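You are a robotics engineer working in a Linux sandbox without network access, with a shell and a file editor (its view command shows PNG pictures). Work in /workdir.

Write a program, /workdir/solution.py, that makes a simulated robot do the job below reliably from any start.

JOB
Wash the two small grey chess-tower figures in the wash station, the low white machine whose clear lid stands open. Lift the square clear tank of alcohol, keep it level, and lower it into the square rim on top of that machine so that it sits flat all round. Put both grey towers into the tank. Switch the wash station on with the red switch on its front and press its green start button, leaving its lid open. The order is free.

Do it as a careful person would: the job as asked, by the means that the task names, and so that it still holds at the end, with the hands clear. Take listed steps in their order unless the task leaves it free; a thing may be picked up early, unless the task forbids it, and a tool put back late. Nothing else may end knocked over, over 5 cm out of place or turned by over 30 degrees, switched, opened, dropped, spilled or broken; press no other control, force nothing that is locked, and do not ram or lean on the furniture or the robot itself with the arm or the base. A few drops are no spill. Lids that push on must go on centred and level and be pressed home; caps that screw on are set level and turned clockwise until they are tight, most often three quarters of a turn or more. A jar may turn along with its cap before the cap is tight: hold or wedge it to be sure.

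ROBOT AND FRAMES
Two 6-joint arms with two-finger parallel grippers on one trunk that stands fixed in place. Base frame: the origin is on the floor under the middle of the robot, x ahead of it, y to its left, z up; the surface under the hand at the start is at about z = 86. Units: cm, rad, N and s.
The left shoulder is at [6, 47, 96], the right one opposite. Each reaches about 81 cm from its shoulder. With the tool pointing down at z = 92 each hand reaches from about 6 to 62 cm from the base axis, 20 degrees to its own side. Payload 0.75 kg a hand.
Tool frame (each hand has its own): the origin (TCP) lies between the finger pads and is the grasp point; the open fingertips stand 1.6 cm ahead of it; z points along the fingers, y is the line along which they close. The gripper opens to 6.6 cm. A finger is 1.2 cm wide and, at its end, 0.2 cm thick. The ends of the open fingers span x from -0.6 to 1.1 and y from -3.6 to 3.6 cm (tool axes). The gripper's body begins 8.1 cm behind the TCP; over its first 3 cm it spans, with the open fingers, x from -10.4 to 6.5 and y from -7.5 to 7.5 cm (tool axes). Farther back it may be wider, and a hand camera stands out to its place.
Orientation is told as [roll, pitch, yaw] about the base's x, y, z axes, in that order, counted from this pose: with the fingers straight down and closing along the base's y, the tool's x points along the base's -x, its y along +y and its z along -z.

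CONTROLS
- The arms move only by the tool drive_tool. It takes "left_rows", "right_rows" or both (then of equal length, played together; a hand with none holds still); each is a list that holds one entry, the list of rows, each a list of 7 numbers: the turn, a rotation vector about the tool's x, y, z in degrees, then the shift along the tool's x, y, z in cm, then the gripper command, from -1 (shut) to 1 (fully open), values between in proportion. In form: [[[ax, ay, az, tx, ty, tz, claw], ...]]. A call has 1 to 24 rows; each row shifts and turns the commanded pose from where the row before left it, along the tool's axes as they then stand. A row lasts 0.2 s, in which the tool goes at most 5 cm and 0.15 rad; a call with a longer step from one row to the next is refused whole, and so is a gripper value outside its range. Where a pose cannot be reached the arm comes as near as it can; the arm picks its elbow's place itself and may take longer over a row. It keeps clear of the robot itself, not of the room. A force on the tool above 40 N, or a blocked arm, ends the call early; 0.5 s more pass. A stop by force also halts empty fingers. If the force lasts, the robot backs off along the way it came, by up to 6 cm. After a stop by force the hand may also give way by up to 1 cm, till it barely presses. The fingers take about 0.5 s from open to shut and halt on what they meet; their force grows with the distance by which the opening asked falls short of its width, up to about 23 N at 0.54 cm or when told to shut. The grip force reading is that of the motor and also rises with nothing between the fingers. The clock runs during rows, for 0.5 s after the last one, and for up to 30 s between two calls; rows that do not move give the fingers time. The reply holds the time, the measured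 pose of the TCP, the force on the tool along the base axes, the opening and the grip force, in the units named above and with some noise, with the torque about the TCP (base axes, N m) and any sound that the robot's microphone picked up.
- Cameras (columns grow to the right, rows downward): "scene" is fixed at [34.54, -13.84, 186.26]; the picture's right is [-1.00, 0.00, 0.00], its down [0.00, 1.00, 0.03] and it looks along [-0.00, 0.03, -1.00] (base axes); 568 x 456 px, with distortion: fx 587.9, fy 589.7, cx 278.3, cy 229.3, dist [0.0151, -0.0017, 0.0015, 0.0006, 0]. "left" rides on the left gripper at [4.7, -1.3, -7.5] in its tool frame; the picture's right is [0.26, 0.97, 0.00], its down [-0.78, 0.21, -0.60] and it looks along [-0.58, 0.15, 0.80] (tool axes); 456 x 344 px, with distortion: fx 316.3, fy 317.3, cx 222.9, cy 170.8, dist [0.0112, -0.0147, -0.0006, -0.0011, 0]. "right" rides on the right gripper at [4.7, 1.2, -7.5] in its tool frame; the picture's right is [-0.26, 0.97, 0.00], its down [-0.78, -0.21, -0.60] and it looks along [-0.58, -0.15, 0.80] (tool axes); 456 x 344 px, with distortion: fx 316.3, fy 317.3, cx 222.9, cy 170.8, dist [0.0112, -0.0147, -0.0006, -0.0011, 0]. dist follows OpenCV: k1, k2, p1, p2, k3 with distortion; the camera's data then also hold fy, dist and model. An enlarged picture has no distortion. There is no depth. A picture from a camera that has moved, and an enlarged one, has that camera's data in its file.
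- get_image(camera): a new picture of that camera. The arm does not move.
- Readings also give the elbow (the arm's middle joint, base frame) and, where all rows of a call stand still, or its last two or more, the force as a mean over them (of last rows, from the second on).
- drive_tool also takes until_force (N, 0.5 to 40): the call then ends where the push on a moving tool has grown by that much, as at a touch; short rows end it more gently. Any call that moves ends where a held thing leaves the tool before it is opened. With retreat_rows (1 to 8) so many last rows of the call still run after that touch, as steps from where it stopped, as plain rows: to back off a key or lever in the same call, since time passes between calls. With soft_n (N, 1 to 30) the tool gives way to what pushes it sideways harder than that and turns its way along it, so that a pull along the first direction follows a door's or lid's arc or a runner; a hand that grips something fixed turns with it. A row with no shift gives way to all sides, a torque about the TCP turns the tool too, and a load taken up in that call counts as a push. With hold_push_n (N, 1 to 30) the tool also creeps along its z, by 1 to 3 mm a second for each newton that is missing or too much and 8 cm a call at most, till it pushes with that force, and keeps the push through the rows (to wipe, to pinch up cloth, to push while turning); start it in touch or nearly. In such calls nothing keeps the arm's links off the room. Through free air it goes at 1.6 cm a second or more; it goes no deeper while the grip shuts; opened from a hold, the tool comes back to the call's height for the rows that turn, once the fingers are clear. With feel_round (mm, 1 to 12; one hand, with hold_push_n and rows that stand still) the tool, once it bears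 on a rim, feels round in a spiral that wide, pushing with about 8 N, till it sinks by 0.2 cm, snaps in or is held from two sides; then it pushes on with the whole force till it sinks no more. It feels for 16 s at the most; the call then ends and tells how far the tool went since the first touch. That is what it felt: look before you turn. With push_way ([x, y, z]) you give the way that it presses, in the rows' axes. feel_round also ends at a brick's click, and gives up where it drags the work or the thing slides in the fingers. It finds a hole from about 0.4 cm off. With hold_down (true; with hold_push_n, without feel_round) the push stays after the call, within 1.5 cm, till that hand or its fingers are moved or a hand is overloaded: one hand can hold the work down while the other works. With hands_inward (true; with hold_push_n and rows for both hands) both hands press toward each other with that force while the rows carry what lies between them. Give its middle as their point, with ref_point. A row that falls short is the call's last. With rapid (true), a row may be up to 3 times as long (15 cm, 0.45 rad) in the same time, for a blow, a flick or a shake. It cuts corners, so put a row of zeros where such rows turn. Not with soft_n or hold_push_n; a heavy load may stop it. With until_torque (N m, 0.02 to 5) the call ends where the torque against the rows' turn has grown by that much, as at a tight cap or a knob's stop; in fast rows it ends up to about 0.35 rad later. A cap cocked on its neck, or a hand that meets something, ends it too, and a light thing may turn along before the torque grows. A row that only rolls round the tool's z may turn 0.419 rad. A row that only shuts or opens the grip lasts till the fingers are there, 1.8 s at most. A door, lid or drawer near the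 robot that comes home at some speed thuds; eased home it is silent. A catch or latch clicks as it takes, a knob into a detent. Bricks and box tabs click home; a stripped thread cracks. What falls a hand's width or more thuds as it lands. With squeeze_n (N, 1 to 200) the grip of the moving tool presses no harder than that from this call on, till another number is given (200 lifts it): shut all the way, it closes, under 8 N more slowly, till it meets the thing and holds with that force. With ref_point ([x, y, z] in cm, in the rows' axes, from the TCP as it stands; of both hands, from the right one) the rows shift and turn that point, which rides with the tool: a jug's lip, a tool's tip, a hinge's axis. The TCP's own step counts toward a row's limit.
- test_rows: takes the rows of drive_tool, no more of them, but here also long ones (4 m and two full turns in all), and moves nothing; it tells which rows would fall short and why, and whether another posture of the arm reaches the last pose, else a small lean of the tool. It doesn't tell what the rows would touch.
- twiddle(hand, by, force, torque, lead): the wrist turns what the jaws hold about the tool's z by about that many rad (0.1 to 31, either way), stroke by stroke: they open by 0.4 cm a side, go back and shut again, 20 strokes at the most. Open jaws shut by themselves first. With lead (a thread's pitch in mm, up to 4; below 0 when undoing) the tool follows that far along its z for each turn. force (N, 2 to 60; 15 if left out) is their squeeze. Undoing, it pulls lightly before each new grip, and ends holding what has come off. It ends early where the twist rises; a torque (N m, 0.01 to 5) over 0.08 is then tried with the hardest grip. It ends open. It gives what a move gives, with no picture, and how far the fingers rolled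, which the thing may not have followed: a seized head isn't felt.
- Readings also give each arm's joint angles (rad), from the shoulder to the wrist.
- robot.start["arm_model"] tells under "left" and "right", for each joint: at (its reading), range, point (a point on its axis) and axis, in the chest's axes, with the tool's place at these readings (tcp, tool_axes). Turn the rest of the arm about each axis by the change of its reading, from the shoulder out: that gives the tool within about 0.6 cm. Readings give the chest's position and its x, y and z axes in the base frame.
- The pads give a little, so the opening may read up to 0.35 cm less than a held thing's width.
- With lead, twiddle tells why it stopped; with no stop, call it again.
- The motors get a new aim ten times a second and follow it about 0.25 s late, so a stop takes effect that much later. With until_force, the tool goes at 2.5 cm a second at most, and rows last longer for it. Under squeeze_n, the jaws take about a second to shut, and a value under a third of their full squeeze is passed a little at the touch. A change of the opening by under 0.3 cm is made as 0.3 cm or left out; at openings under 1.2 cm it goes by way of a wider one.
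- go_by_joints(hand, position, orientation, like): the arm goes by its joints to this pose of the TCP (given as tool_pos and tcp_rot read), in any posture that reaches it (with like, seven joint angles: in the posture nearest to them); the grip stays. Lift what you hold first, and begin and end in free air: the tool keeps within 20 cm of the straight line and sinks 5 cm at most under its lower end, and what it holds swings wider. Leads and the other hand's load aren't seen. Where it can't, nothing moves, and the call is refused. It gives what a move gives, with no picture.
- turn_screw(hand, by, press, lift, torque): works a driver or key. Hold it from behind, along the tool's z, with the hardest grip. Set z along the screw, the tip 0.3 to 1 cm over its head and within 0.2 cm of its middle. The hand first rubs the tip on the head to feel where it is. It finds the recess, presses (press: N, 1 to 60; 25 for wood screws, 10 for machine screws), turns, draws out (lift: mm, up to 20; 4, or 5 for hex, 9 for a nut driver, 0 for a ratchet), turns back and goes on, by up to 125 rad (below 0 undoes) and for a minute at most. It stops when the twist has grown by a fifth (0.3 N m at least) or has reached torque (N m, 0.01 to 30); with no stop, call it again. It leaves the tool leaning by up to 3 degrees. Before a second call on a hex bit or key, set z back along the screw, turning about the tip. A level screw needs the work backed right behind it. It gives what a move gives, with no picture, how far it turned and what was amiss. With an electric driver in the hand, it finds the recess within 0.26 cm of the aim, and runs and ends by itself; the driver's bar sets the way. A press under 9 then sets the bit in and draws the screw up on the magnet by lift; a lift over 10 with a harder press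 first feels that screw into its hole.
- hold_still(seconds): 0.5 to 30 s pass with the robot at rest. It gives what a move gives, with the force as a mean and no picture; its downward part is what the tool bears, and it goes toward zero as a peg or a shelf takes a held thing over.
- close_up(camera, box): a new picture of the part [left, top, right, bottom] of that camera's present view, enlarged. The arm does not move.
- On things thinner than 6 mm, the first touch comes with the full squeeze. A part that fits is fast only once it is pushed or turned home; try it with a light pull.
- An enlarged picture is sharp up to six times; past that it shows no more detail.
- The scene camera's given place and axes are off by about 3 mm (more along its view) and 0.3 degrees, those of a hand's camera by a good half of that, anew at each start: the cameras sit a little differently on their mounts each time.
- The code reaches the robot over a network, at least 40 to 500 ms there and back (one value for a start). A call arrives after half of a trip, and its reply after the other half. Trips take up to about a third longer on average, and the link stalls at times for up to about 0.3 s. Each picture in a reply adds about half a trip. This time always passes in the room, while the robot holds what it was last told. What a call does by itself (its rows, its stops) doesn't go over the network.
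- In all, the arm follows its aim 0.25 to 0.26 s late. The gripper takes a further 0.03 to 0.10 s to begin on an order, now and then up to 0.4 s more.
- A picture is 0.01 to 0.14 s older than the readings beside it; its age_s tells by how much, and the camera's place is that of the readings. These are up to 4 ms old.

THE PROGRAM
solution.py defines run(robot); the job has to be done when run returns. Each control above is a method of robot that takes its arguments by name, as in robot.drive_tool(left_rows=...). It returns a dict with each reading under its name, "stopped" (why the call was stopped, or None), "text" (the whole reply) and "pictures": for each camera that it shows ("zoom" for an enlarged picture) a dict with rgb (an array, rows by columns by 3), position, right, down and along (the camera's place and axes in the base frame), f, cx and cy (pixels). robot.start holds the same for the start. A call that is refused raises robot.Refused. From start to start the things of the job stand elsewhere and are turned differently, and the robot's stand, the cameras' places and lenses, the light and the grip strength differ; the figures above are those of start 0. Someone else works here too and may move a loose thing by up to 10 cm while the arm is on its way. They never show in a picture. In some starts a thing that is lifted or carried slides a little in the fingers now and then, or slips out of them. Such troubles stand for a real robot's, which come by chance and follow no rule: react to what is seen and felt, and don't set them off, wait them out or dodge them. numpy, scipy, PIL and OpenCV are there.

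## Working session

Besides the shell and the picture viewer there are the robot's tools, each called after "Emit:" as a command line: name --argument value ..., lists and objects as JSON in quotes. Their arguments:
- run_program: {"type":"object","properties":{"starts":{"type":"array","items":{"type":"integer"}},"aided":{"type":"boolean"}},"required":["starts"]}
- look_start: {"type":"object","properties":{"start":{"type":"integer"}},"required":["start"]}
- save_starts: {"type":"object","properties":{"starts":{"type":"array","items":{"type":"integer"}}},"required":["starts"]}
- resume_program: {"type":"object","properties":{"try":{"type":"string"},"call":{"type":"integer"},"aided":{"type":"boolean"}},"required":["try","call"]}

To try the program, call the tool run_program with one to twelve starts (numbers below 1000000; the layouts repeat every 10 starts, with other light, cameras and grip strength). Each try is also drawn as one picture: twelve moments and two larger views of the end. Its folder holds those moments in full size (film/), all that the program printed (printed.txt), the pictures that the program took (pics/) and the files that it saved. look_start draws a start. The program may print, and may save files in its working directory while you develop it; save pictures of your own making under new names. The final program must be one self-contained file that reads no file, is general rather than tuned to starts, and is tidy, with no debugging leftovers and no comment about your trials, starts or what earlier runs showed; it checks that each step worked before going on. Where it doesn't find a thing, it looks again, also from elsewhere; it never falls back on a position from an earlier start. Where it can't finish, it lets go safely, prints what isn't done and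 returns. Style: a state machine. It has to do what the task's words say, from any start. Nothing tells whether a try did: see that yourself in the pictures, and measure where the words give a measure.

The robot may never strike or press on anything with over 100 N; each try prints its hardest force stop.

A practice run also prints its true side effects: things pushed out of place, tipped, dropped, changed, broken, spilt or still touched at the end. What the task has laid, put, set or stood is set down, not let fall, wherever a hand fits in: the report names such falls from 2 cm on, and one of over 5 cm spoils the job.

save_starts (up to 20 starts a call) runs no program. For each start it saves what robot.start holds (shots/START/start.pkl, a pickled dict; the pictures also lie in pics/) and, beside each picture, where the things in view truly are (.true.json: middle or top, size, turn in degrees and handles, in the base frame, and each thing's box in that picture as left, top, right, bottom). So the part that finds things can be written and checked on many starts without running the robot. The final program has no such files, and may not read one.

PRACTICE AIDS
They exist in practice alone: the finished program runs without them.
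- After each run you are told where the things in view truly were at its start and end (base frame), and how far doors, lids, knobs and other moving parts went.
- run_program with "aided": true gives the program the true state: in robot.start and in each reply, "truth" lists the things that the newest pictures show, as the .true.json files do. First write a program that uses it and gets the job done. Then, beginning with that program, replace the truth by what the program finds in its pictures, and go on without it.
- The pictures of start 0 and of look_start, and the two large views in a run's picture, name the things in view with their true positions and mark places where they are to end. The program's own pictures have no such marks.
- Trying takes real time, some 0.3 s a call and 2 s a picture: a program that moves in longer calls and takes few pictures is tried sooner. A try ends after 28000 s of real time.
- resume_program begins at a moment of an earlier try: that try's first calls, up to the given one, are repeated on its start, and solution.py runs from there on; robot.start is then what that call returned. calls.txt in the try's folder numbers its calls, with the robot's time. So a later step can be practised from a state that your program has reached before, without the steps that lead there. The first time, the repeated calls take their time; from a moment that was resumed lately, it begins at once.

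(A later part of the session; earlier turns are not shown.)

```bash
cd /workdir/dev; cat p_station.py p_arm.py p_room.py
```

```text
# ---------------------------------------------------------------- the wash station
# Its frame: origin in the middle of the seat, x from front to back, z up.

BODY_HALF, BODY_HEIGHT = 10.5, 6.0
ROUND_RADIUS, ROUND_LEVEL = 1.55, -1.15
RIM_OUT, RIM_IN, RIM_HEIGHT = 7.08, 6.71, 1.2
PANEL_FRONT, PANEL_HALF, PANEL_TOP = 10.72, 9.68, -1.25
SIDES = {"back": X, "left": Y, "front": -X, "right": -Y}


def station_outline(eye):
    """The white body's outline as seen from eye."""
    def past_the_rim(points):
        crossing = points + (eye - points) * ((RIM_HEIGHT - points[:, 2]) / (eye[2] - points[:, 2]))[:, None]
        return np.abs(crossing[:, :2]).max(1) > RIM_OUT + 0.6

    edges = Edges()
    for name, out in SIDES.items():
        half = np.cross(Z, out) * (BODY_HALF - 1.6)
        if eye @ out < BODY_HALF:
            axis = out * (BODY_HALF - ROUND_RADIUS) + Z * ROUND_LEVEL
            u, v = (eye - axis) @ out, (eye - axis) @ Z
            angle = np.arctan2(v, u) - np.arccos(ROUND_RADIUS / np.hypot(u, v))
            normal = out * np.cos(angle) + Z * np.sin(angle)
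            edges.line("body " + name, axis + ROUND_RADIUS * normal, half, -normal, keep=past_the_rim)
        elif name == "front":
            edges.line("panel top", out * PANEL_FRONT + Z * PANEL_TOP, half, Z)
            for side in (Y, -Y) * int(-eye[0] - PANEL_FRONT > 0.25 * eye[2]):
                edges.line("panel end", out * PANEL_FRONT + side * PANEL_HALF + Z * (PANEL_TOP - 1.5), Z, side, 5)
    return edges


def station_edges(eye):
    """The outline and the edges of the rim's bright top."""
    edges = station_outline(eye)
    for name, out in SIDES.items():
        half = np.cross(Z, out) * (RIM_IN - 0.5)
        outside = eye @ out > RIM_OUT
        if outside:
            edges.line("outer " + name, out * RIM_OUT + Z * RIM_HEIGHT, half, -out)
        if not outside or eye @ out - RIM_OUT < 0.7 * eye[2]:
            edges.line("inner " + name, out * RIM_IN + Z * RIM_HEIGHT, half, out)
    return edges


def fit_station(view, guess, spread, pivot, scale=1.0):
    white = view.rgb[..., 1:].mean(2)
    rough = Sight(view, np.log(view.rgb[..., 2] + 12), station_outline, 0.35)
    fine = Sight(view, blurred(white / np.percentile(white, 98), 0.7), station_edges, 0.012)
    return best_fit(rough, [fine], guess, spread, pivot, scale * np.array([20, 12, 7, 4, 2.5]), (6, 4, 3, 2, 2))


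# ---------------------------------------------------------------- the arms

DOWN = np.diag([-1.0, 1.0, -1.0])
JOINTS = [0, 1, 3, 4, 5, 6]
FULL_GAP, FINGERTIP = 6.6, 1.6
HAND_PARTS = [Box(Pose(), (-3.0, -7.5, -11.0), (3.0, 7.5, -8.1)),      # the fingers' rail
              Box(Pose(), (-10.4, -2.5, -13.0), (-3.0, 2.5, -8.1)),    # the bracket
              Box(Pose(), (3.0, -2.5, -10.0), (6.5, 2.5, -7.0))]       # the camera
HAND_SKIN = np.vstack([part.skin(2.6) for part in HAND_PARTS])
LINK_RADIUS = 3.8


class Trouble(Exception):
    """A step could not be done as planned."""


def finger_points(gap, side):
    """Points on the edges of one finger (tool axes); it tapers from the rail to its tip."""
    s, x, y = grid(np.linspace(0, 1, 7), (-1, 1), (0, 1)).T
    return np.c_[0.25 * (1 - s) + x * (0.8 + 1.2 * s), side * (gap / 2 + y * (0.3 + 3.7 * s)), FINGERTIP - 8.6 * s]


def hide_fingers(view, tool, gap):
    """Masks the fingers in a picture of their own hand's camera."""
    for side in (1, -1):
        points = finger_points(gap, side)
        view.hide(tool(np.vstack([points[points[:, 2] > -5], (1.5, side * (gap / 2 + 6), -1.5)])), 0.03 * view.f[0])


class Chain:
    """The kinematics of one arm: waist, shoulder, elbow and a three-joint wrist."""

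    def __init__(self, start, side):
        model = start["arm_model"][side]
        chest = Pose(start["chest position"], Rotation.from_matrix(np.array(start["chest axes"]).T).as_matrix())
        self.rest = np.array(model["at"])[JOINTS]
        self.low, self.high = np.array(model["range"])[JOINTS].T
        self.points = chest(np.array(model["point"])[JOINTS])
        self.axes = unit(np.array(model["axis"])[JOINTS] @ chest.R.T)
        self.tool = chest @ Pose(model["tcp"], Rotation.from_matrix(np.array(model["tool_axes"]).T).as_matrix())
        self.shoulder, self.elbow, self.wrist = self.points[[1, 2, 4]]
        self.upper, self.fore = np.linalg.norm([self.elbow - self.shoulder, self.wrist - self.elbow], axis=1)

    def links(self, q):
        """How each link has moved from where the model shows it."""
        frames = [Pose()]
        for k, (point, axis) in enumerate(zip(self.points, self.axes)):
            W = turn(axis * (q[..., k, None] - self.rest[k]))
            frames.append(frames[-1] @ Pose(point - W @ point, W))
        return frames[1:]

    def forward(self, q):
        return self.links(q)[-1] @ self.tool

    def bones(self, q):
        """Points along the middle of the links, from the shoulder to the hand."""
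        links = self.links(q)
        return np.concatenate([links[1](np.linspace(self.shoulder, self.elbow, 6)),
                               links[2](np.linspace(self.elbow, self.wrist, 11)),
                               links[5](np.linspace(self.wrist, self.tool(-12 * Z), 4))], -2)

    def span(self, pose):
        """From the shoulder to the wrist."""
        return pose(self.tool.inv()(self.wrist)) - self.shoulder

    def slack(self, pose):
        """How far the arm is from being stretched straight."""
        return self.upper + self.fore - np.linalg.norm(self.span(pose), axis=-1)

    def bends(self, span):
        a, b, d = self.upper, self.fore, np.linalg.norm(span, axis=-1)
        at_shoulder = np.arccos(np.clip((a * a + d * d - b * b) / (2 * a * d), -1, 1))
        at_elbow = np.arccos(np.clip((a * a + b * b - d * d) / (2 * a * b), -1, 1))
        heading, rise = np.arctan2(span[..., 1], span[..., 0]), np.arcsin(span[..., 2] / d)
        return np.stack([self.axes[0, 2] * heading, -rise - at_shoulder, -at_elbow], -1)

    def solve(self, pose):
        """Joint angles for a pose, with the elbow up."""
        q = np.broadcast_to(self.rest, pose.p.shape[:-1] + (6,)).copy()
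        q[..., :3] += self.bends(self.span(pose)) - self.bends(self.wrist - self.shoulder)
        roll, pitch = self.axes[3:5]
        basis = np.c_[roll, pitch, np.cross(roll, pitch)]
        M = basis.T @ (self.links(q)[2].inv() @ pose @ self.tool.inv()).R @ turn(pitch * self.rest[4]) @ basis
        q[..., 3] += np.arctan2(M[..., 1, 0], -M[..., 2, 0])
        q[..., 4] = np.arccos(np.clip(M[..., 0, 0], -1, 1))
        q[..., 5] += np.arctan2(M[..., 0, 1], M[..., 0, 2])
        return wrapped(q, 2 * np.pi)

    def leeway(self, q):
        """How far (rad) the joints are from their ends, and the wrist from being straight."""
        return np.minimum(np.minimum(q - self.low, self.high - q).min(-1), q[..., 4] - 0.3)


def between(a, b, step, degrees):
    """Evenly spaced poses after a, up to b."""
    d = b.minus(a)
    n = int(max(1, np.ceil(np.linalg.norm(d[:3]) / step), np.ceil(np.degrees(np.linalg.norm(d[3:])) / degrees)))
    return [a.nudged(d * k / n) for k in range(1, n + 1)]


class Arm:
    """One arm. Poses are true ones in the base frame; error is the nudge from the motors' reading to the truth."""

    def __init__(self, robot, side, room):
        self.robot, self.side, self.room = robot, side, room
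        self.chain = Chain(robot.start, side)
        self.error = np.zeros(6)
        self.opening = FULL_GAP
        self.load = np.zeros((0, 3))
        self.take(robot.start)
        self.aim = self.reading

    def take(self, reply):
        turned = Rotation.from_euler("xyz", reply[self.side + "_tcp_rot"]).as_matrix()
        self.reading = Pose(reply[self.side + "_tool_pos"], turned @ DOWN)
        self.gap = reply[self.side + "_finger_gap"]
        self.reply = reply

    @property
    def pose(self):
        return self.reading.nudged(self.error)

    def hand_points(self, gap):
        return np.vstack([HAND_SKIN, finger_points(gap, 1), finger_points(gap, -1)])

    def clearance(self, q, gap=None, ignore=()):
        """The least distance of the arm, the hand and its load from the room's things."""
        points = np.vstack([self.hand_points(self.opening if gap is None else gap), self.load])
        hand = self.room.distance(self.chain.forward(q)(points), ignore).min(-1)
        return np.minimum(hand, self.room.distance(self.chain.bones(q), ignore).min(-1) - LINK_RADIUS)

    def drive(self, aims, **options):
        """Plays commanded poses. Tells whether they all ran."""
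        claw = float(np.clip(2 * self.opening / FULL_GAP - 1, -1, 1))
        for first in range(0, len(aims), 24):
            rows = []
            for aim in aims[first:first + 24]:
                step, self.aim = self.aim.inv() @ aim, aim
                rows.append([*np.degrees(rotvec_of(step.R)).tolist(), *step.p.tolist(), claw])
            reply = self.robot.drive_tool(**{self.side + "_rows": [rows]}, **options)
            self.take(reply)
            if reply["stopped"] or "out of reach" in reply["text"]:
                self.aim = self.reading
                return False
        return True

    def push(self, nudge, step=1.0, degrees=3.0, **options):
        """Moves the command by a nudge, on a straight line."""
        return self.drive(between(self.aim, self.aim.nudged(nudge), step, degrees), **options)

    def reach(self, goal, within=0.2, tries=3, **options):
        """Goes straight to goal and makes up for the soft joints' lag. Tells whether it got there."""
        for _ in range(tries):
            if self.miss(goal) < within:
                break
            if not self.push(goal.minus(self.pose), **options):
                return False
        return self.miss(goal) < max(0.6, 2 * within)

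    def miss(self, goal):
        off = goal.minus(self.pose)
        return np.linalg.norm(off * [1, 1, 0.7, 10, 10, 10])

    def set_fingers(self, opening, **options):
        self.opening = opening
        self.drive([self.aim] * 3, **options)

    def route(self, goal, ignore=()):
        """Joint angles along the flattest arc to goal that keeps clear of the room."""
        a, b = self.chain.solve(self.pose), self.chain.solve(goal)
        s = np.linspace(0, 1, 33)[:, None]
        bows = grid((0, -0.3, 0.3), (0, -0.15, -0.3, -0.5, -0.8), (0, -0.3, 0.3, 0.6), (0,), (0, -0.5), (0,))
        ends = self.clearance(np.array([a, b]), ignore=ignore)
        wanted = np.minimum(3.0, np.minimum(ends[0] + 8 * s[:, 0], ends[1] + 8 * (1 - s[:, 0])) - 0.2)
        best, best_spare = None, -np.inf
        for bow in sorted(bows, key=np.linalg.norm):
            q = np.clip(a + (b - a) * s + bow * np.sin(np.pi * s), self.chain.low + 0.03, self.chain.high - 0.03)
            slack = self.chain.slack(self.chain.forward(q))
            if slack.min() < min(slack[0], slack[-1], 8) - 0.5:
                continue
            spare = (self.clearance(q, ignore=ignore) - wanted).min()
            if spare > best_spare:
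                best, best_spare = q, spare
            if spare >= 0:
                break
        if best_spare < -1.5:
            raise Trouble(f"the {self.side} arm has no free way")
        return best

    def travel(self, goal, ignore=()):
        """Goes to goal through free air."""
        for _ in range(3):
            aims, last = [], self.aim
            poses = self.chain.forward(self.route(goal, ignore)).nudged(-self.error)
            for k in range(1, 33):
                ahead = poses[min(k + 1, 32)].minus(last)
                if k == 32 or np.linalg.norm(ahead[:3]) > 3.0 or np.linalg.norm(ahead[3:]) > 0.13:
                    aims += between(last, poses[k], 3.0, 7.5)
                    last = poses[k]
            if self.drive(aims):
                return
        raise Trouble(f"the {self.side} arm is held up on its way")


# ---------------------------------------------------------------- the room and the choice of grasps

TABLE = 86.0
TANK_HALF, TANK_HEIGHT, TANK_GRID = 6.5, 10.0, 2.55
TOWER_HEIGHT, TOWER_FOOT = 5.3, 1.65
HOVER = Pose((1.0, 0, -5.5))


class Room:
    """The things that the arms keep clear of, as named lists of boxes above the table."""

    def __init__(self):
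        self.things = {}

    def distance(self, points, ignore=()):
        least = points[..., 2] - (-np.inf if "table" in ignore else TABLE)
        for name, boxes in self.things.items():
            for box in boxes * (name not in ignore):
                least = np.minimum(least, box.distance(points))
        return least


def station_boxes(station):
    return [Box(station, (-BODY_HALF, -BODY_HALF, -BODY_HEIGHT), (BODY_HALF, BODY_HALF, 0)),
            Box(station, (-RIM_OUT, -RIM_OUT, 0), (RIM_OUT, RIM_OUT, RIM_HEIGHT))]


def tank_boxes(tank):
    """The four walls."""
    return [Box(tank @ Pose(R=about(Z, 90 * k)), (TANK_HALF - 0.3, -TANK_HALF, 0), (TANK_HALF, TANK_HALF, TANK_HEIGHT))
            for k in range(4)]


def leaning(heading, lean, bank=0):
    """Tool axes with the fingers pointing lean degrees off straight down toward heading, and banked sideways."""
    return about(Z, heading) @ about(X, bank) @ about(Y, -lean) @ DOWN


def comfort(arm, poses, gap, ignore=()):
    """A mark for each pose: 0 where the arm is at ease and clear of the room, below -10 where it will not do."""
    q = arm.chain.solve(poses)
    slack, leeway = arm.chain.slack(poses), arm.chain.leeway(q)
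    mark = -0.2 * np.maximum(7 - slack, 0) ** 2 - 20 * np.maximum(0.15 - leeway, 0) - 0.3 * np.abs(q[..., 3])
    usable = (slack > 2.5) & (leeway > 0.05)
    clearance = np.zeros(usable.shape)
    clearance[usable] = arm.clearance(q[usable], gap, ignore) if usable.any() else 0
    return mark - 2 * np.maximum(2.2 - clearance, 0) ** 2 - 100 * ~usable
```

```bash
cd /workdir/dev; cat p_scene.py p_panel.py dv.py x_log.py x_base.py e9.py
```

```text
# ---------------------------------------------------------------- finding things on the table

TOWER_PROFILE = [(0, 1.65), (0.6, 1.65), (1.3, 1.15), (3.7, 0.97), (3.85, 1.4), (4.55, 1.4), (4.6, 1.3), (5.25, 1.3)]
LYING = Pose((-2.4, 0, 1.65), about(Y, 93.5))
LIQUID_LEVEL, LIQUID_HALF = 7.1, 6.33
MACHINE_HALF = 10.3
REACHED_X, REACHED_Y = (15, 80), (-60, 60)


def ring(radius, z, count=32):
    angles = np.linspace(0, 2 * np.pi, count, endpoint=False)
    return np.c_[radius * np.cos(angles), radius * np.sin(angles), np.full(count, z)]


def square(half, z, count=7):
    """Points round a square."""
    side = np.c_[np.linspace(-half, half, count, endpoint=False), np.full(count, half), np.full(count, z)]
    return np.vstack(Pose(R=about(Z, np.arange(4) * 90))(side))


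def places(xs, ys, z, yaws=(0,)):
    """Level poses on a grid."""
    x, y, yaw = grid(xs, ys, yaws).T
    return Pose(np.c_[x, y, np.full(len(x), z)], about(Z, yaw))


def mean_at(view, image, poses, points, unseen):
    """For each pose: the mean of image over the points; those out of sight count as unseen."""
    pixels = view.pixels((view.pose.inv() @ poses)(points))
    return np.where(view.sees(pixels), view.sample(image, pixels), unseen).mean(-1)


def warmth(view, sigma=0.8):
    """How much redder than blue: high on wood, low on all that is grey or white."""
    soft = blurred(view.rgb, sigma)
    return np.log((soft[..., 0] + 8) / (soft[..., 2] + 8))


def on_wood(view, warm):
    """A function that gives an image's usual value on the bare table."""
    pixels = view.project(places(np.arange(*REACHED_X), np.arange(*REACHED_Y), TABLE).p)
    pixels = pixels[view.sees(pixels)]
    values, light = view.sample(warm, pixels), view.sample(view.rgb[..., 1], pixels)
    pixels = pixels[(values > 0.3) & (values < 0.9) & (light > np.percentile(light, 40))]
    return lambda image: np.median(view.sample(image, pixels))


def spot_station(view):
    """Roughly: the white square of the station's size."""
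    blue = blurred(view.rgb[..., 2], 1.0)
    white = np.clip(blue / np.percentile(blue, 98), 0.5, 0.85)
    poses = places(np.arange(*REACHED_X, 1.5), np.arange(*REACHED_Y, 1.5), TABLE + BODY_HEIGHT, np.arange(-45, 45, 9))
    inside = np.vstack([square(9, -0.3, 6), square(4, 0, 2)])
    mark = mean_at(view, white, poses, inside, 0.65) - mean_at(view, white, poses, square(12.5, -2, 6), 0.6)
    return poses[mark.argmax()]


def table_front(view, station):
    """The x, in the station's frame, at which the bright table top ends."""
    xs = np.arange(-45, -12, 0.5)
    pixels = view.project(station(places(xs, np.arange(-30, 31), -BODY_HEIGHT).p)).reshape(len(xs), -1, 2)
    light, seen = np.log(view.sample(blurred(view.rgb[..., 0], 1.0), pixels) + 12), view.sees(pixels)
    rise = np.clip(light[3:] - light[:-3], -0.5, 0.5) * (seen[3:] & seen[:-3])
    return xs[np.flatnonzero(rise.mean(1) > 0.6 * rise.mean(1).max())[-1]] + 0.5


def find_machines(view, station, front):
    """Boxes round the dark machines beside the station: the printer with its red hood, the amber curing chamber."""
    wood = on_wood(view, warmth(view, 1.5))
    r, g, b = (level - wood(level) for level in np.log(blurred(view.rgb, 1.0) + 8).transpose(2, 0, 1))
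    amber = g - b > 0.55
    dark = np.float32((g < -0.6) | amber)
    boxes = []
    for hood, height in (((r - g > 0.35) & (g - b < 0.3), 30), (amber, 20)):
        shape = Box(Pose(), (-MACHINE_HALF, -MACHINE_HALF, 0.5), (MACHINE_HALF, MACHINE_HALF, height))
        poses = station @ places(np.arange(front + MACHINE_HALF + 4, 16, 2), np.arange(-70, 71, 2), -BODY_HEIGHT)
        poses = poses[mean_at(view, np.float32(hood), poses, shape.skin(4), 0) > 0.005]
        if len(poses.p):
            rough = poses[mean_at(view, 3 * dark - 2, poses, shape.skin(4), 0).argmax()]
            sight = Sight(view, -dark, lambda eye: outline([shape.skin(1)], eye, 120), 0.8)
            for reach, step, span in ((12, 1, 6), (1.5, 0.25, 2)):
                poses = rough @ places(*[np.arange(-reach, reach + 0.1, step)] * 2, 0)
                edges = sight.edges(rough)
                rough = poses[sight.contrast(edges, edges.seen(view, rough)[1], poses, span, 0).argmax()]
            boxes.append(Box(rough, shape.low - 0.4, shape.high + 0.4))
    return boxes


def liquid_edges(eye):
    edges = Edges()
    for name, out in SIDES.items():
        edges.line(name, out * LIQUID_HALF + Z * LIQUID_LEVEL, np.cross(Z, out) * (LIQUID_HALF - 0.7), out)
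    return edges


def spot_tank(view, station, front):
    """Roughly: the grey square of the tank's size on the table."""
    warm, light = warmth(view, 1.5), blurred(view.rgb[..., 1], 1.5)
    light /= np.percentile(light, 98)
    grey = np.clip((on_wood(view, warm)(warm) - warm) / 0.25, 0, 1) * (light > 0.2) * (light < 0.8)
    poses = station @ places(np.arange(front + 4, 25), np.arange(-50, 51), -BODY_HEIGHT, np.arange(-45, 45, 15))
    poses = poses[np.abs(station.inv()(poses.p)[:, :2]).max(1) > BODY_HALF + TANK_HALF - 1]
    inside = np.vstack([square(5.2, LIQUID_LEVEL, 4), square(2.5, LIQUID_LEVEL, 2)])
    mark = mean_at(view, grey, poses, inside, 0.4) - 0.7 * mean_at(view, grey, poses, square(8, LIQUID_LEVEL, 5), 0.3)
    return poses[mark.argmax()] if mark.max() > 0.35 else None


def fit_tank(view, guess, spread, pivot):
    """The tank on the table, by its liquid's grey against the wood."""
    cm = view.f[0] / np.linalg.norm(guess(LIQUID_LEVEL * Z) - view.pose.p)
    soft = max(0.8, 0.06 * cm)
    image = warmth(view, soft) + 0.4 * np.log(blurred(view.rgb[..., 1], soft) + 8)
    return best_fit(Sight(view, image, liquid_edges, 0.25), [Sight(view, image, liquid_edges, 0.015 / soft)],
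                    guess, spread, pivot, cm * np.array([1.6, 0.9, 0.5, 0.3]), cm * np.array([0.6, 0.4, 0.4]), 0.85, 2)


def tower_outline(eye):
    return outline([np.vstack([ring(r, z) for z, r in np.linspace(low, high, 4)])
                    for low, high in zip(TOWER_PROFILE, TOWER_PROFILE[1:])], eye)


# ---------------------------------------------------------------- the station's controls

PANEL_BOTTOM = -4.4
SWITCH_OFF, SWITCH_TRAVEL = np.array([-11.6, 8.4, -2.9]), 1.4
SWITCH_HALF = np.array([0.7, 0.35, 0.65])
BUTTON_FACE, BUTTON_RADIUS = np.array([-11.5, -7.9, -2.9]), 1.0
RED, GREEN = 0, 1


def panel_edges(eye):
    """Where the dark front panel meets the white body."""
    edges = Edges().line("top", -X * PANEL_FRONT + Z * PANEL_TOP, Y * (PANEL_HALF - 0.4), Z, 40)
    for side in (Y, -Y):
        edges.line("end", -X * PANEL_FRONT + side * PANEL_HALF + Z * (PANEL_TOP - 1.4), 1.1 * Z, side, 10)
    return edges


def panel_foot(eye):
    return Edges().line("foot", -X * PANEL_FRONT + Z * PANEL_BOTTOM, Y * (PANEL_HALF - 0.4), -Z, 40)


def switch_outline(eye, slid=0.0):
    return outline([Box(Pose(SWITCH_OFF - slid * Y), -SWITCH_HALF, SWITCH_HALF).skin(0.3)], eye, 30)


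def button_outline(eye):
    return outline([Pose(BUTTON_FACE, about(Y, 90))(np.vstack([ring(BUTTON_RADIUS, 0), ring(BUTTON_RADIUS, 0.7)]))], eye, 30)


def tint(view, channel):
    """How much one colour channel outweighs the others."""
    soft = np.log(blurred(view.rgb, 0.8) + 12)
    return soft[..., channel] - np.delete(soft, channel, 2).max(2)


def coloured_spot(view, channel, near, area, within=3.5):
    """The middle of the red or green spot of about this area (cm2) that lies nearest to a point, at that point's depth."""
    depth = np.linalg.norm(near - view.pose.p)
    mask = (tint(view, channel) > (0.55, 0.25)[channel]) & (view.free > 0)
    mask = cv2.morphologyEx(np.uint8(mask), cv2.MORPH_CLOSE, np.ones((7, 7), np.uint8))
    _, _, stats, middles = cv2.connectedComponentsWithStats(mask)
    spots = view.pose.p + depth * view.rays(middles)
    size = stats[:, cv2.CC_STAT_AREA] * (depth / view.f[0]) ** 2 / area
    off = np.where((size > 0.35) & (size < 3), np.linalg.norm(spots - near, axis=1), np.inf)
    return spots[off.argmin()] if off.min() < within else None


def fit_panel(view, guess, spread, pivot):
    light = np.log(blurred(view.rgb.mean(2), 0.7) + 12)
    rough = Sight(view, light, panel_edges, 1.0)
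    sights = [Sight(view, light, panel_edges, 0.1), Sight(view, light, panel_foot, 0.03), Sight(view, -tint(view, GREEN), button_outline, 0.04),Sight(view, -tint(view, RED), lambda e:switch_outline(e,SLID), 0.04)]
    return best_fit(rough, sights, guess, spread, pivot, (14, 8, 4, 2.5), (6, 4, 3, 3), 0.85)
import sys,pickle,json,glob,time
sys.path.insert(0,'/workdir/dev')
from mont import mont
def load(*parts):
    for p in parts: exec(compile(open(f'/workdir/dev/p_{p}.py').read(),p,'exec'),globals())
import os;load(*[p for p in 'head geom edge station arm room scene tank panel'.split() if os.path.exists(f'/workdir/dev/p_{p}.py')])
np.set_printoptions(precision=2,suppress=True,linewidth=200)
R0=np.diag([-1.,1.,-1.])
def tool_of(r,side): return Pose(r[side+'_tool_pos'],Rotation.from_euler('xyz',r[side+'_tcp_rot']).as_matrix()@R0)
def show(view,fits,s=1.5,txt=''):
    im=cv2.resize(np.uint8(view.rgb[:,:,::-1]*np.where(view.free,1,.6)[...,None]),None,fx=s,fy=s,interpolation=cv2.INTER_CUBIC)
    for f in fits:
        px=view.project(f.pose(f.points))
        for u,h,v in zip(px,f.hit,f.visible):
            if v:cv2.circle(im,tuple(np.int32(((u+.5)*s-.5)*16)),16,(0,200,0) if h else (0,0,255),-1,cv2.LINE_AA,4)
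    cv2.putText(im,txt,(3,im.shape[0]-6),0,.5,(0,255,255),1)
    return im
def openmask(v,side):
    for poly in ([(0,165),(122,114),(145,145),(100,344),(0,344)],[(318,64),(456,70),(456,344),(450,344),(318,106)]):
        P=np.array(poly)
        if side=='left':P=np.stack([446-P[:,0],P[:,1]],1);P[P[:,0]==446,0]=456
        cv2.fillPoly(v.free,[np.int32(P)],0)
ST={0:(51,-8),1:(51,-8),2:(51,-8),4:(51,-8),7:(51,-8),3:(46,-3),5:(46,-8),8:(46,-8),6:(56,-13),9:(51,-13)}
TW={0:[(32.7,16),(37.3,6.9)],1:[(34.6,5.7),(48.7,15.4)],2:[(35.9,-6.7),(37,14.6)],3:[(30.2,4.6),(41.9,11.9)],4:[(31.9,-3.3),(51.8,8.5)],5:[(32.1,10.8),(50.3,10.4)],6:[(42.4,5.2),(56.3,3.9)],7:[(32,-4.5),(36,14.8)],8:[(28.2,15),(56.3,11.5)],9:[(44.7,10.4),(51.5,2.5)]}
def shot(i): return pickle.load(open(f'/workdir/shots/{i}/start.pkl','rb'))
def bgr(v,s=1,gain=1): return cv2.resize(np.uint8(np.clip(v.rgb[:,:,::-1]*gain,0,255)),None,fx=s,fy=s,interpolation=cv2.INTER_CUBIC)
def line(im,v,a,b,s=1,col=(0,255,0)):
    u=v.project(np.linspace(a,b,8));cv2.polylines(im,[np.int32(((u+.5)*s-.5)*16)],False,col,1,cv2.LINE_AA,4)
def dot(im,v,p,s=1,col=(0,255,0),r=1.2):
    for u in v.project(np.reshape(p,(-1,3))):cv2.circle(im,tuple(np.int32(((u+.5)*s-.5)*16).tolist()),int(r*16),col,-1,cv2.LINE_AA,4)
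def wire(im,v,box,s=1,col=(0,255,0)):
    c=box.corners()
    for i in range(8):
        for k in(1,2,4):
            if not i&k:line(im,v,c[i],c[i|k],s,col)
def logof(run): return pickle.load(open(glob.glob(f'/workdir/runs/{run}*/log.pkl')[0],'rb'))['LOG']
def pics(L,tags=None,cam=None):
    return [l for l in L if l['r'].get('pictures') and (tags is None or l['tag'] in tags) and (cam is None or l['kw'].get('camera') in cam)]
def view_of(l): return View(list(l['r']['pictures'].values())[0])
def sheet(P,cols=4,w=456,gain=1.2):
    ims=[]
    for l in P:
        im=bgr(view_of(l),1,gain);cv2.putText(im,f"{l['n']} {l['tag']}",(3,14),0,.5,(0,255,255),1);ims.append(im)
    mont(ims,'/workdir/dev/m.png',cols,w)


import pickle
np.set_printoptions(precision=2, suppress=True, linewidth=200)
LOG = []
class Spy:
    def __init__(s, robot):
        s.robot = robot; s.start = robot.start; s.Refused = robot.Refused; s.tag = ''; s.last = robot.start; s.truth = {t['name']: t for t in robot.start.get('truth', [])}; s.known = {}; s.n = 0
    def __getattr__(s, name):
        def call(**kw):
            r = getattr(s.robot, name)(**kw); s.n += 1
            if 'left_tool_pos' in r: s.last = {k: v for k, v in r.items() if k not in ('pictures', 'truth')}
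            LOG.append(dict(tag=s.tag, call=name, kw=kw, r=r, last=s.last, n=s.n))
            ex = [l for l in r['text'].split('\n') if l and not l.startswith(('t:', 'left_', 'right_', 'chest', 'right joints', 'left joints', 'stops so far'))]
            if name == 'drive_tool' and (ex or r['stopped']): print('   !', s.n, s.tag, r['t'], r['stopped'], ex)
            if r.get('pictures'):
                for t in r.get('truth', []):
                    s.truth[t['name']] = t
                    now = (t.get('centre'), t.get('tilt'), t.get('yaw') if 'tank' in t['name'] else 0, t.get('now'))
                    if 'car' not in t['name'] and s.known.setdefault(t['name'], now) != now: print('   *', s.n, s.tag, t['name'], now); s.known[t['name']] = now
            return r
        return call
    def dump(s): pickle.dump(dict(LOG=LOG, start=s.start), open('log.pkl', 'wb'))
def state(a, tag=''):
    r = a.reply; e = a.reading.minus(a.aim)
    print(tag, a.side, 't', r['t'], 'at', a.pose.p, 'lag', e[:3], np.degrees(e[3:]), 'F', r[a.side + '_contact_force'], 'gap', a.gap, r[a.side + '_grip_force'], 'slack %.1f' % a.chain.slack(a.reading))
def openmask(v,side):
    for poly in ([(0,165),(122,114),(145,145),(100,344),(0,344)],[(318,64),(456,70),(456,344),(450,344),(318,106)]):
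        P=np.array(poly)
        if side=='left':P=np.stack([446-P[:,0],P[:,1]],1);P[P[:,0]==446,0]=456
        cv2.fillPoly(v.free,[np.int32(P)],0)
def box_of(v,P,m=10):
    u=v.project(P);return [int(x) for x in [*np.maximum(u.min(0)-m,0),*np.minimum(u.max(0)+m,v.size)]]
def look_pose(arm,eye,target,pixel):
    v=View(arm.robot.start['pictures'][arm.side]);T0=Pose(arm.robot.start[arm.side+'_tool_pos'],Rotation.from_euler('xyz',arm.robot.start[arm.side+'_tcp_rot']).as_matrix()@DOWN)
    d=T0.R.T@v.rays(np.array(pixel,float));e=T0.inv()(v.pose.p);w=unit(np.array(target)-eye)
    R=Rotation.align_vectors([w,unit(np.cross(Z,w))],[d,Y],weights=[np.inf,1])[0].as_matrix()
    return Pose(eye-R@e,R)
import sys,io
OUT=[]
def print(*a):OUT.append(' '.join(str(x) for x in a)+'\n')
def run(robot):
    robot=Spy(robot)
    try: work(robot)
    except Trouble as e: print('TROUBLE',e)
    finally: robot.dump();open('notes.txt','w').write(''.join(OUT));sys.stdout.write(''.join(l[:150].rstrip()+'\n' for l in OUT if l.startswith(('MOVED','TROUBLE','SLIP','   !'))))
def work(robot):
    T=robot.truth;S=Pose([*T.get('wash station',{'centre':[51,-8]})['centre'][:2],92]);room=Room()
    room.things=dict(station=station_boxes(S),lid=[Box(S,(10.5,-10.5,0),(25,10.5,24))],printer=[Box(S,(-11,-62,-6),(11,-32,24)),Box(S,(-14.5,-46,7),(-10,-39,9))],uv=[Box(S,(-11.5,27,-6),(9.5,49,0.4)),Box(S,(-10.8,27.7,0),(9.1,48.5,14)),Box(S,(-14,34,4),(-10,42,6))],controls=[Box(S,(-12.4,-9,-4),(-10,9,-2))])
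    L,R=Arm(robot,'left',room),Arm(robot,'right',room);sv=View(robot.start['pictures']['scene']) if 'scene' in robot.start['pictures'] else None
    names=['sticky tower figure','washed tower figure']
    def tag(t):robot.tag=t
    def pic(cam,box=None):
        r=robot.get_image(camera=cam) if box is None else robot.close_up(camera=cam,box=box)
        return View(list(r['pictures'].values())[0])
    def tank():
        k=T['wash tank'];return Pose(np.array(k['centre'])-[0,0,5],about(Z,wrapped(k['yaw'],90)))
    def foot(n): return np.array([*T[n]['centre'][:2],86.])
    def scene():
        pic('scene');room.things['tank']=tank_boxes(tank())
        for n in names:
            if n in T:room.things[n]=[Box(Pose(foot(n)),(-1.5,-1.5,0),(1.5,1.5,5.3))]
    def park(a):
        s=1 if a.side=='left' else -1;a.travel(Pose([20,s*36,112],leaning(-s*35,10)))
    def calib(a):
        v=pic(a.side);hide_fingers(v,a.reading,a.gap);sp=np.r_[[.6]*3,np.radians([3]*3)]
        f=fit_station(v,S,sp,a.reading.p)
        e=(S@f.pose.inv()@a.reading).minus(a.reading);print('calib',a.side,'%.2f'%f.share,f.visible.sum(),e[:3],np.degrees(e[3:]))
        if f.share>.85 and f.visible.sum()>90 and f.doubt[:3].max()<.4:a.error=e
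    def zoom(B):pic('scene',box_of(sv,B.corners(),0))
    def tankzoom():zoom(Box(tank(),(-10,-10,0),(10,10,10)))
    tag('park');park(R);park(L);scene();zoom(Box(S,(-12,-12,-6),(12,12,1)));tankzoom()
    for n in names:zoom(Box(Pose(foot(n)),(-5,-5,0),(5,5,5)))
    for a,s in((L,1),(R,-1)):
        tag('calib');a.travel(look_pose(a,S([-20,10*s,21]),S([-2,0,0]),(225,170)));calib(a);park(a)
    def choose(a,n,leans,banks):
        c=grid(np.arange(-180,180,10),leans,banks);P=Pose(foot(n)+4.5*Z,leaning(*c.T))
        m=np.minimum(comfort(a,P,5.4,[n]),comfort(a,P@HOVER,6.6,[n]))-abs(c[:,1]-5)*.02-abs(c[:,2])*.06;i=np.argmax(m);print('choose',a.side,n,c[i],m[i]);return c[i],m[i]
    def pick(a,n,c):
        if T[n]['tilt']>20:raise Trouble('lying')
        tag('hover');G=Pose(foot(n)+4.5*Z,leaning(*c));a.opening=6.6;a.travel(G@HOVER);a.reach(G@HOVER);calib(a);pic('scene')
        if np.linalg.norm(G.p-foot(n)-4.5*Z)>1.5:print('MOVED',n,G.p,foot(n));return False
        G=Pose(foot(n)+4.5*Z,G.R);a.opening=5.4;tag('around');a.reach(G);state(a,'around');pic(a.side);room.things.pop(n)
        tag('shut');a.set_fingers(0);state(a,'shut');pic(a.side);a.held=a.pose.p[2]-86;a.load=a.pose.inv()(Box(Pose(foot(n)),(-1.3,-1.3,0),(1.3,1.3,5.3)).corners());a.rel=a.pose.inv()(T[n]['centre'])
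        tag('lift');a.push(np.r_[0,0,6.,0,0,0]);state(a,'lift');return held(a,n)
    def held(a,n):
        pic(a.side);d=a.pose.inv()(T[n]['centre'])-a.rel;print('rel',d,T[n]['tilt'])
        if np.abs(d).max()>.45:print('SLIP',robot.tag,n,d,a.gap)
        if a.gap<1:a.load=np.zeros((0,3));a.set_fingers(6.6);pic(a.side);return False
        return True
    def put(a,n,P,up,wide):
        a.reach(P.shifted(up*Z));held(a,n);a.reach(P.shifted(.1*Z),step=.7);state(a,'put');held(a,n);a.set_fingers(wide);a.load=np.zeros((0,3));pic(a.side)
    for k,n in enumerate(sorted(names,key=lambda n:foot(n)[1])):
        for attempt in range(5):
            tag('survey');scene();c,m=choose(R,n,[0,10,18],[0])
            if m<-1.5:
                c,m=choose(L,n,[-10,0,10,20,30,40,50],[-20,-10,0,10,20])
                if not pick(L,n,c):park(L);continue
                o=grid(np.arange(-100,1,20),[c[1]-8,c[1],c[1]+8],np.arange(-14,9,2));P=Pose(np.c_[o[:,2]*0+S.p[0]-16,o[:,2],o[:,2]*0+86+L.held],leaning(o[:,0],o[:,1],c[2]/2));ld,L.load=L.load,L.load[:0]
                m=comfort(L,P,5.4)+comfort(R,Pose(P.p,leaning(60,8)),6.6)-abs(o[:,1]-c[1])*.1;i=np.argmax(m);print('relay',o[i],m[i]);L.load=ld
                tag('relay');L.travel(P[i].shifted(4*Z));put(L,n,P[i],3,5.4);L.reach(P[i]@HOVER,1);pic('left');park(L);continue
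            if not pick(R,n,c):park(R);continue
            tag('dunk')
            for again in range(2):
                K=tank();P=Pose(K([2.2-4.4*k,-.6,TANK_GRID+R.held]),K.R@leaning(0,min(c[1],10)));R.travel(P.shifted(9.5*Z));scene();tankzoom()
                if np.linalg.norm(tank().p-K.p)<1:break
                print('MOVED tank',K.p,tank().p)
            put(R,n,P,9,3.8);R.push(np.r_[0,0,9.,0,0,0]);R.set_fingers(6.6);pic('right');park(R);tag('dunked');scene();tankzoom();break
    O=look_pose(L,S([-25,24,20]),S([0,0,4]),(200,210));L.opening=6.6;L.travel(O);tag('empty');calib(L);v=view_of_last();v.pose=L.pose@L.reading.inv()@v.pose;lb=box_of(v,Box(S,(-8.5,-8.5,0),(8.5,8.5,14)).corners(),0);pic('left',lb)
    g=Pose([0,6.35,6.5],leaning(0,23));W=Pose(R=about(Z,90))
    for attempt in range(4):
        scene();K=tank();G=K@g
        for n in names:room.things.pop(n,0)
        tag('tanklook');R.opening=6.6;R.travel(look_pose(R,K([-15,3,27]),K([0,3,6]),(225,110)));calib(R);scene()
        for n in names:room.things.pop(n,0)
        tag('tankhover');R.travel(G@Pose([0,0,-8]));R.reach(G@Pose([0,0,-8]));pic('right');scene()
        if np.linalg.norm(tank().p-K.p)>1:print('MOVED tank',K.p,tank().p);park(R);continue
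        R.opening=2.8;R.reach(G);state(R,'around')
        tag('tankshut');R.set_fingers(0);state(R,'shut');pic('right');g0=R.gap;A=R.aim;K=tank();hold=Pose(R=about(X,-7.3))@R.pose.inv()@K
        tag('tanklift');R.push(np.r_[0,0,4,np.radians(-6.7),np.radians(-2),np.radians(-2)],.3,1);state(R,'lift');pic('right')
        R.reach(K.shifted(10.3*Z)@hold.inv(),.5,2,step=.7);state(R,'lift');pic('right');pic('left');d=R.pose.inv()(T['wash tank']['centre'])-hold(5*Z);print('rel',d,T['wash tank']['tilt'])
        if np.abs(d).max()<.8:break
        print('SLIP tank',d,g0,R.gap)
        if np.abs(d).max()<1.5:break
        R.reach(K.shifted(-d[2]*-1*Z)@hold.inv(),.5,2,step=.7);R.set_fingers(2.8);R.push(np.r_[R.pose.R@[0,0,-8],0,0,0]);park(R)
    tag('tankcarry');d=S.p-K.p;A=R.aim;mid=(R.pose@hold).p
    R.drive([A.nudged(np.r_[d[0]*s,d[1]*s,0,0,0,(np.pi/2-np.radians(K.yaw))*s],mid) for s in np.linspace(0,1,33)[1:]]);state(R,'over')
    def look():pic('left',lb);zoom(Box(S,(-12,-12,0),(12,12,10)))
    look();pic('right')
    def retruth():
        k=T['wash tank'];K=R.pose@hold;K=Pose(K.p,about(Z,wrapped(k['yaw']-K.yaw,90))@K.R);d=np.array(k['centre'])-K(5*Z);K=K.shifted(d);print('  est tilt',K.tilt,np.degrees(rotvec_of(K.R@W.R.T)),'true',k['tilt'],'shift',d)
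        if np.abs(d).max()>.7:print('SLIP tank over',d,R.gap)
        return R.pose.inv()@K
    hold=retruth();tag('level');R.reach(S.shifted(2.4*Z)@W@hold.inv(),step=.5,degrees=1);state(R,'level');look();hold=retruth()
    tag('ready');R.reach(S.nudged(np.r_[-.3,-.3,2.1,np.radians([-2.5,2.5,0])])@W@hold.inv(),step=.5,degrees=1);state(R,'ready');look()
    tag('dip');R.push(np.r_[0,0,-1.,0,0,0],.2);look();R.push(np.r_[0,0,-1.,0,0,0],.2);state(R,'dip');look()
    tag('push');R.push(np.r_[.6,.6,0,0,0,0],.15);state(R,'push');look()
    E=S@W@(Pose(R=about(X,7.3))@hold).inv();E=Pose([*R.aim.p[:2],E.p[2]-R.error[2]],turn(-R.error[3:])@E.R);tag('down');R.push(E.minus(R.aim),.25,1);state(R,'down');look()
    R.set_fingers(2.8);R.push(np.r_[R.pose.R@[0,0,-8],0,0,0]);room.things['tank']=tank_boxes(S);R.opening=6.6;park(R);tag('clear');look();park(L)
    fb=Box(S,(-14,-11,-6),(-9,11,0))
    tag('switch');P=Pose(S([-12.7,10.6,-2.1]),leaning(0,40));R.travel(P@Pose([1,-2,-7]));R.reach(P@Pose([1,-2,-7]));calib(R);R.reach(P@Pose([0,0,-4]));pic('right');R.set_fingers(0);R.reach(P);state(R,'switch');pic('right')
    for i in range(6):
        R.push(np.r_[0,-.7,0,0,0,0],.3);state(R,'slide');pic('right')
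        if T['wash station power switch']['now']>1.35:break
    R.reach(P);R.reach(P@Pose([0,0,-6]),1);R.set_fingers(6.6);pic('right');zoom(fb)
    tag('button');P=Pose(S([-14.1,-7.9,-2.05]),leaning(0,40));R.reach(P@Pose([1,0,-6]));calib(R);R.reach(P@Pose([0,0,-3]));pic('right');R.set_fingers(0);R.reach(P);state(R,'button');pic('right')
    for i in range(6):
        R.push(np.r_[.6,0,0,0,0,0],.3);state(R,'press');pic('right')
        if T['wash station start button']['now']>.27:break
    R.reach(P);R.reach(P@Pose([3,0,-8]),1);R.set_fingers(6.6);tag('end');pic('right');zoom(fb);R.travel(Pose(S([-18,0,2]),leaning(0,40)));pic('right');park(R);look();look()
def view_of_last():return View(list(LOG[-1]['r']['pictures'].values())[0])
```

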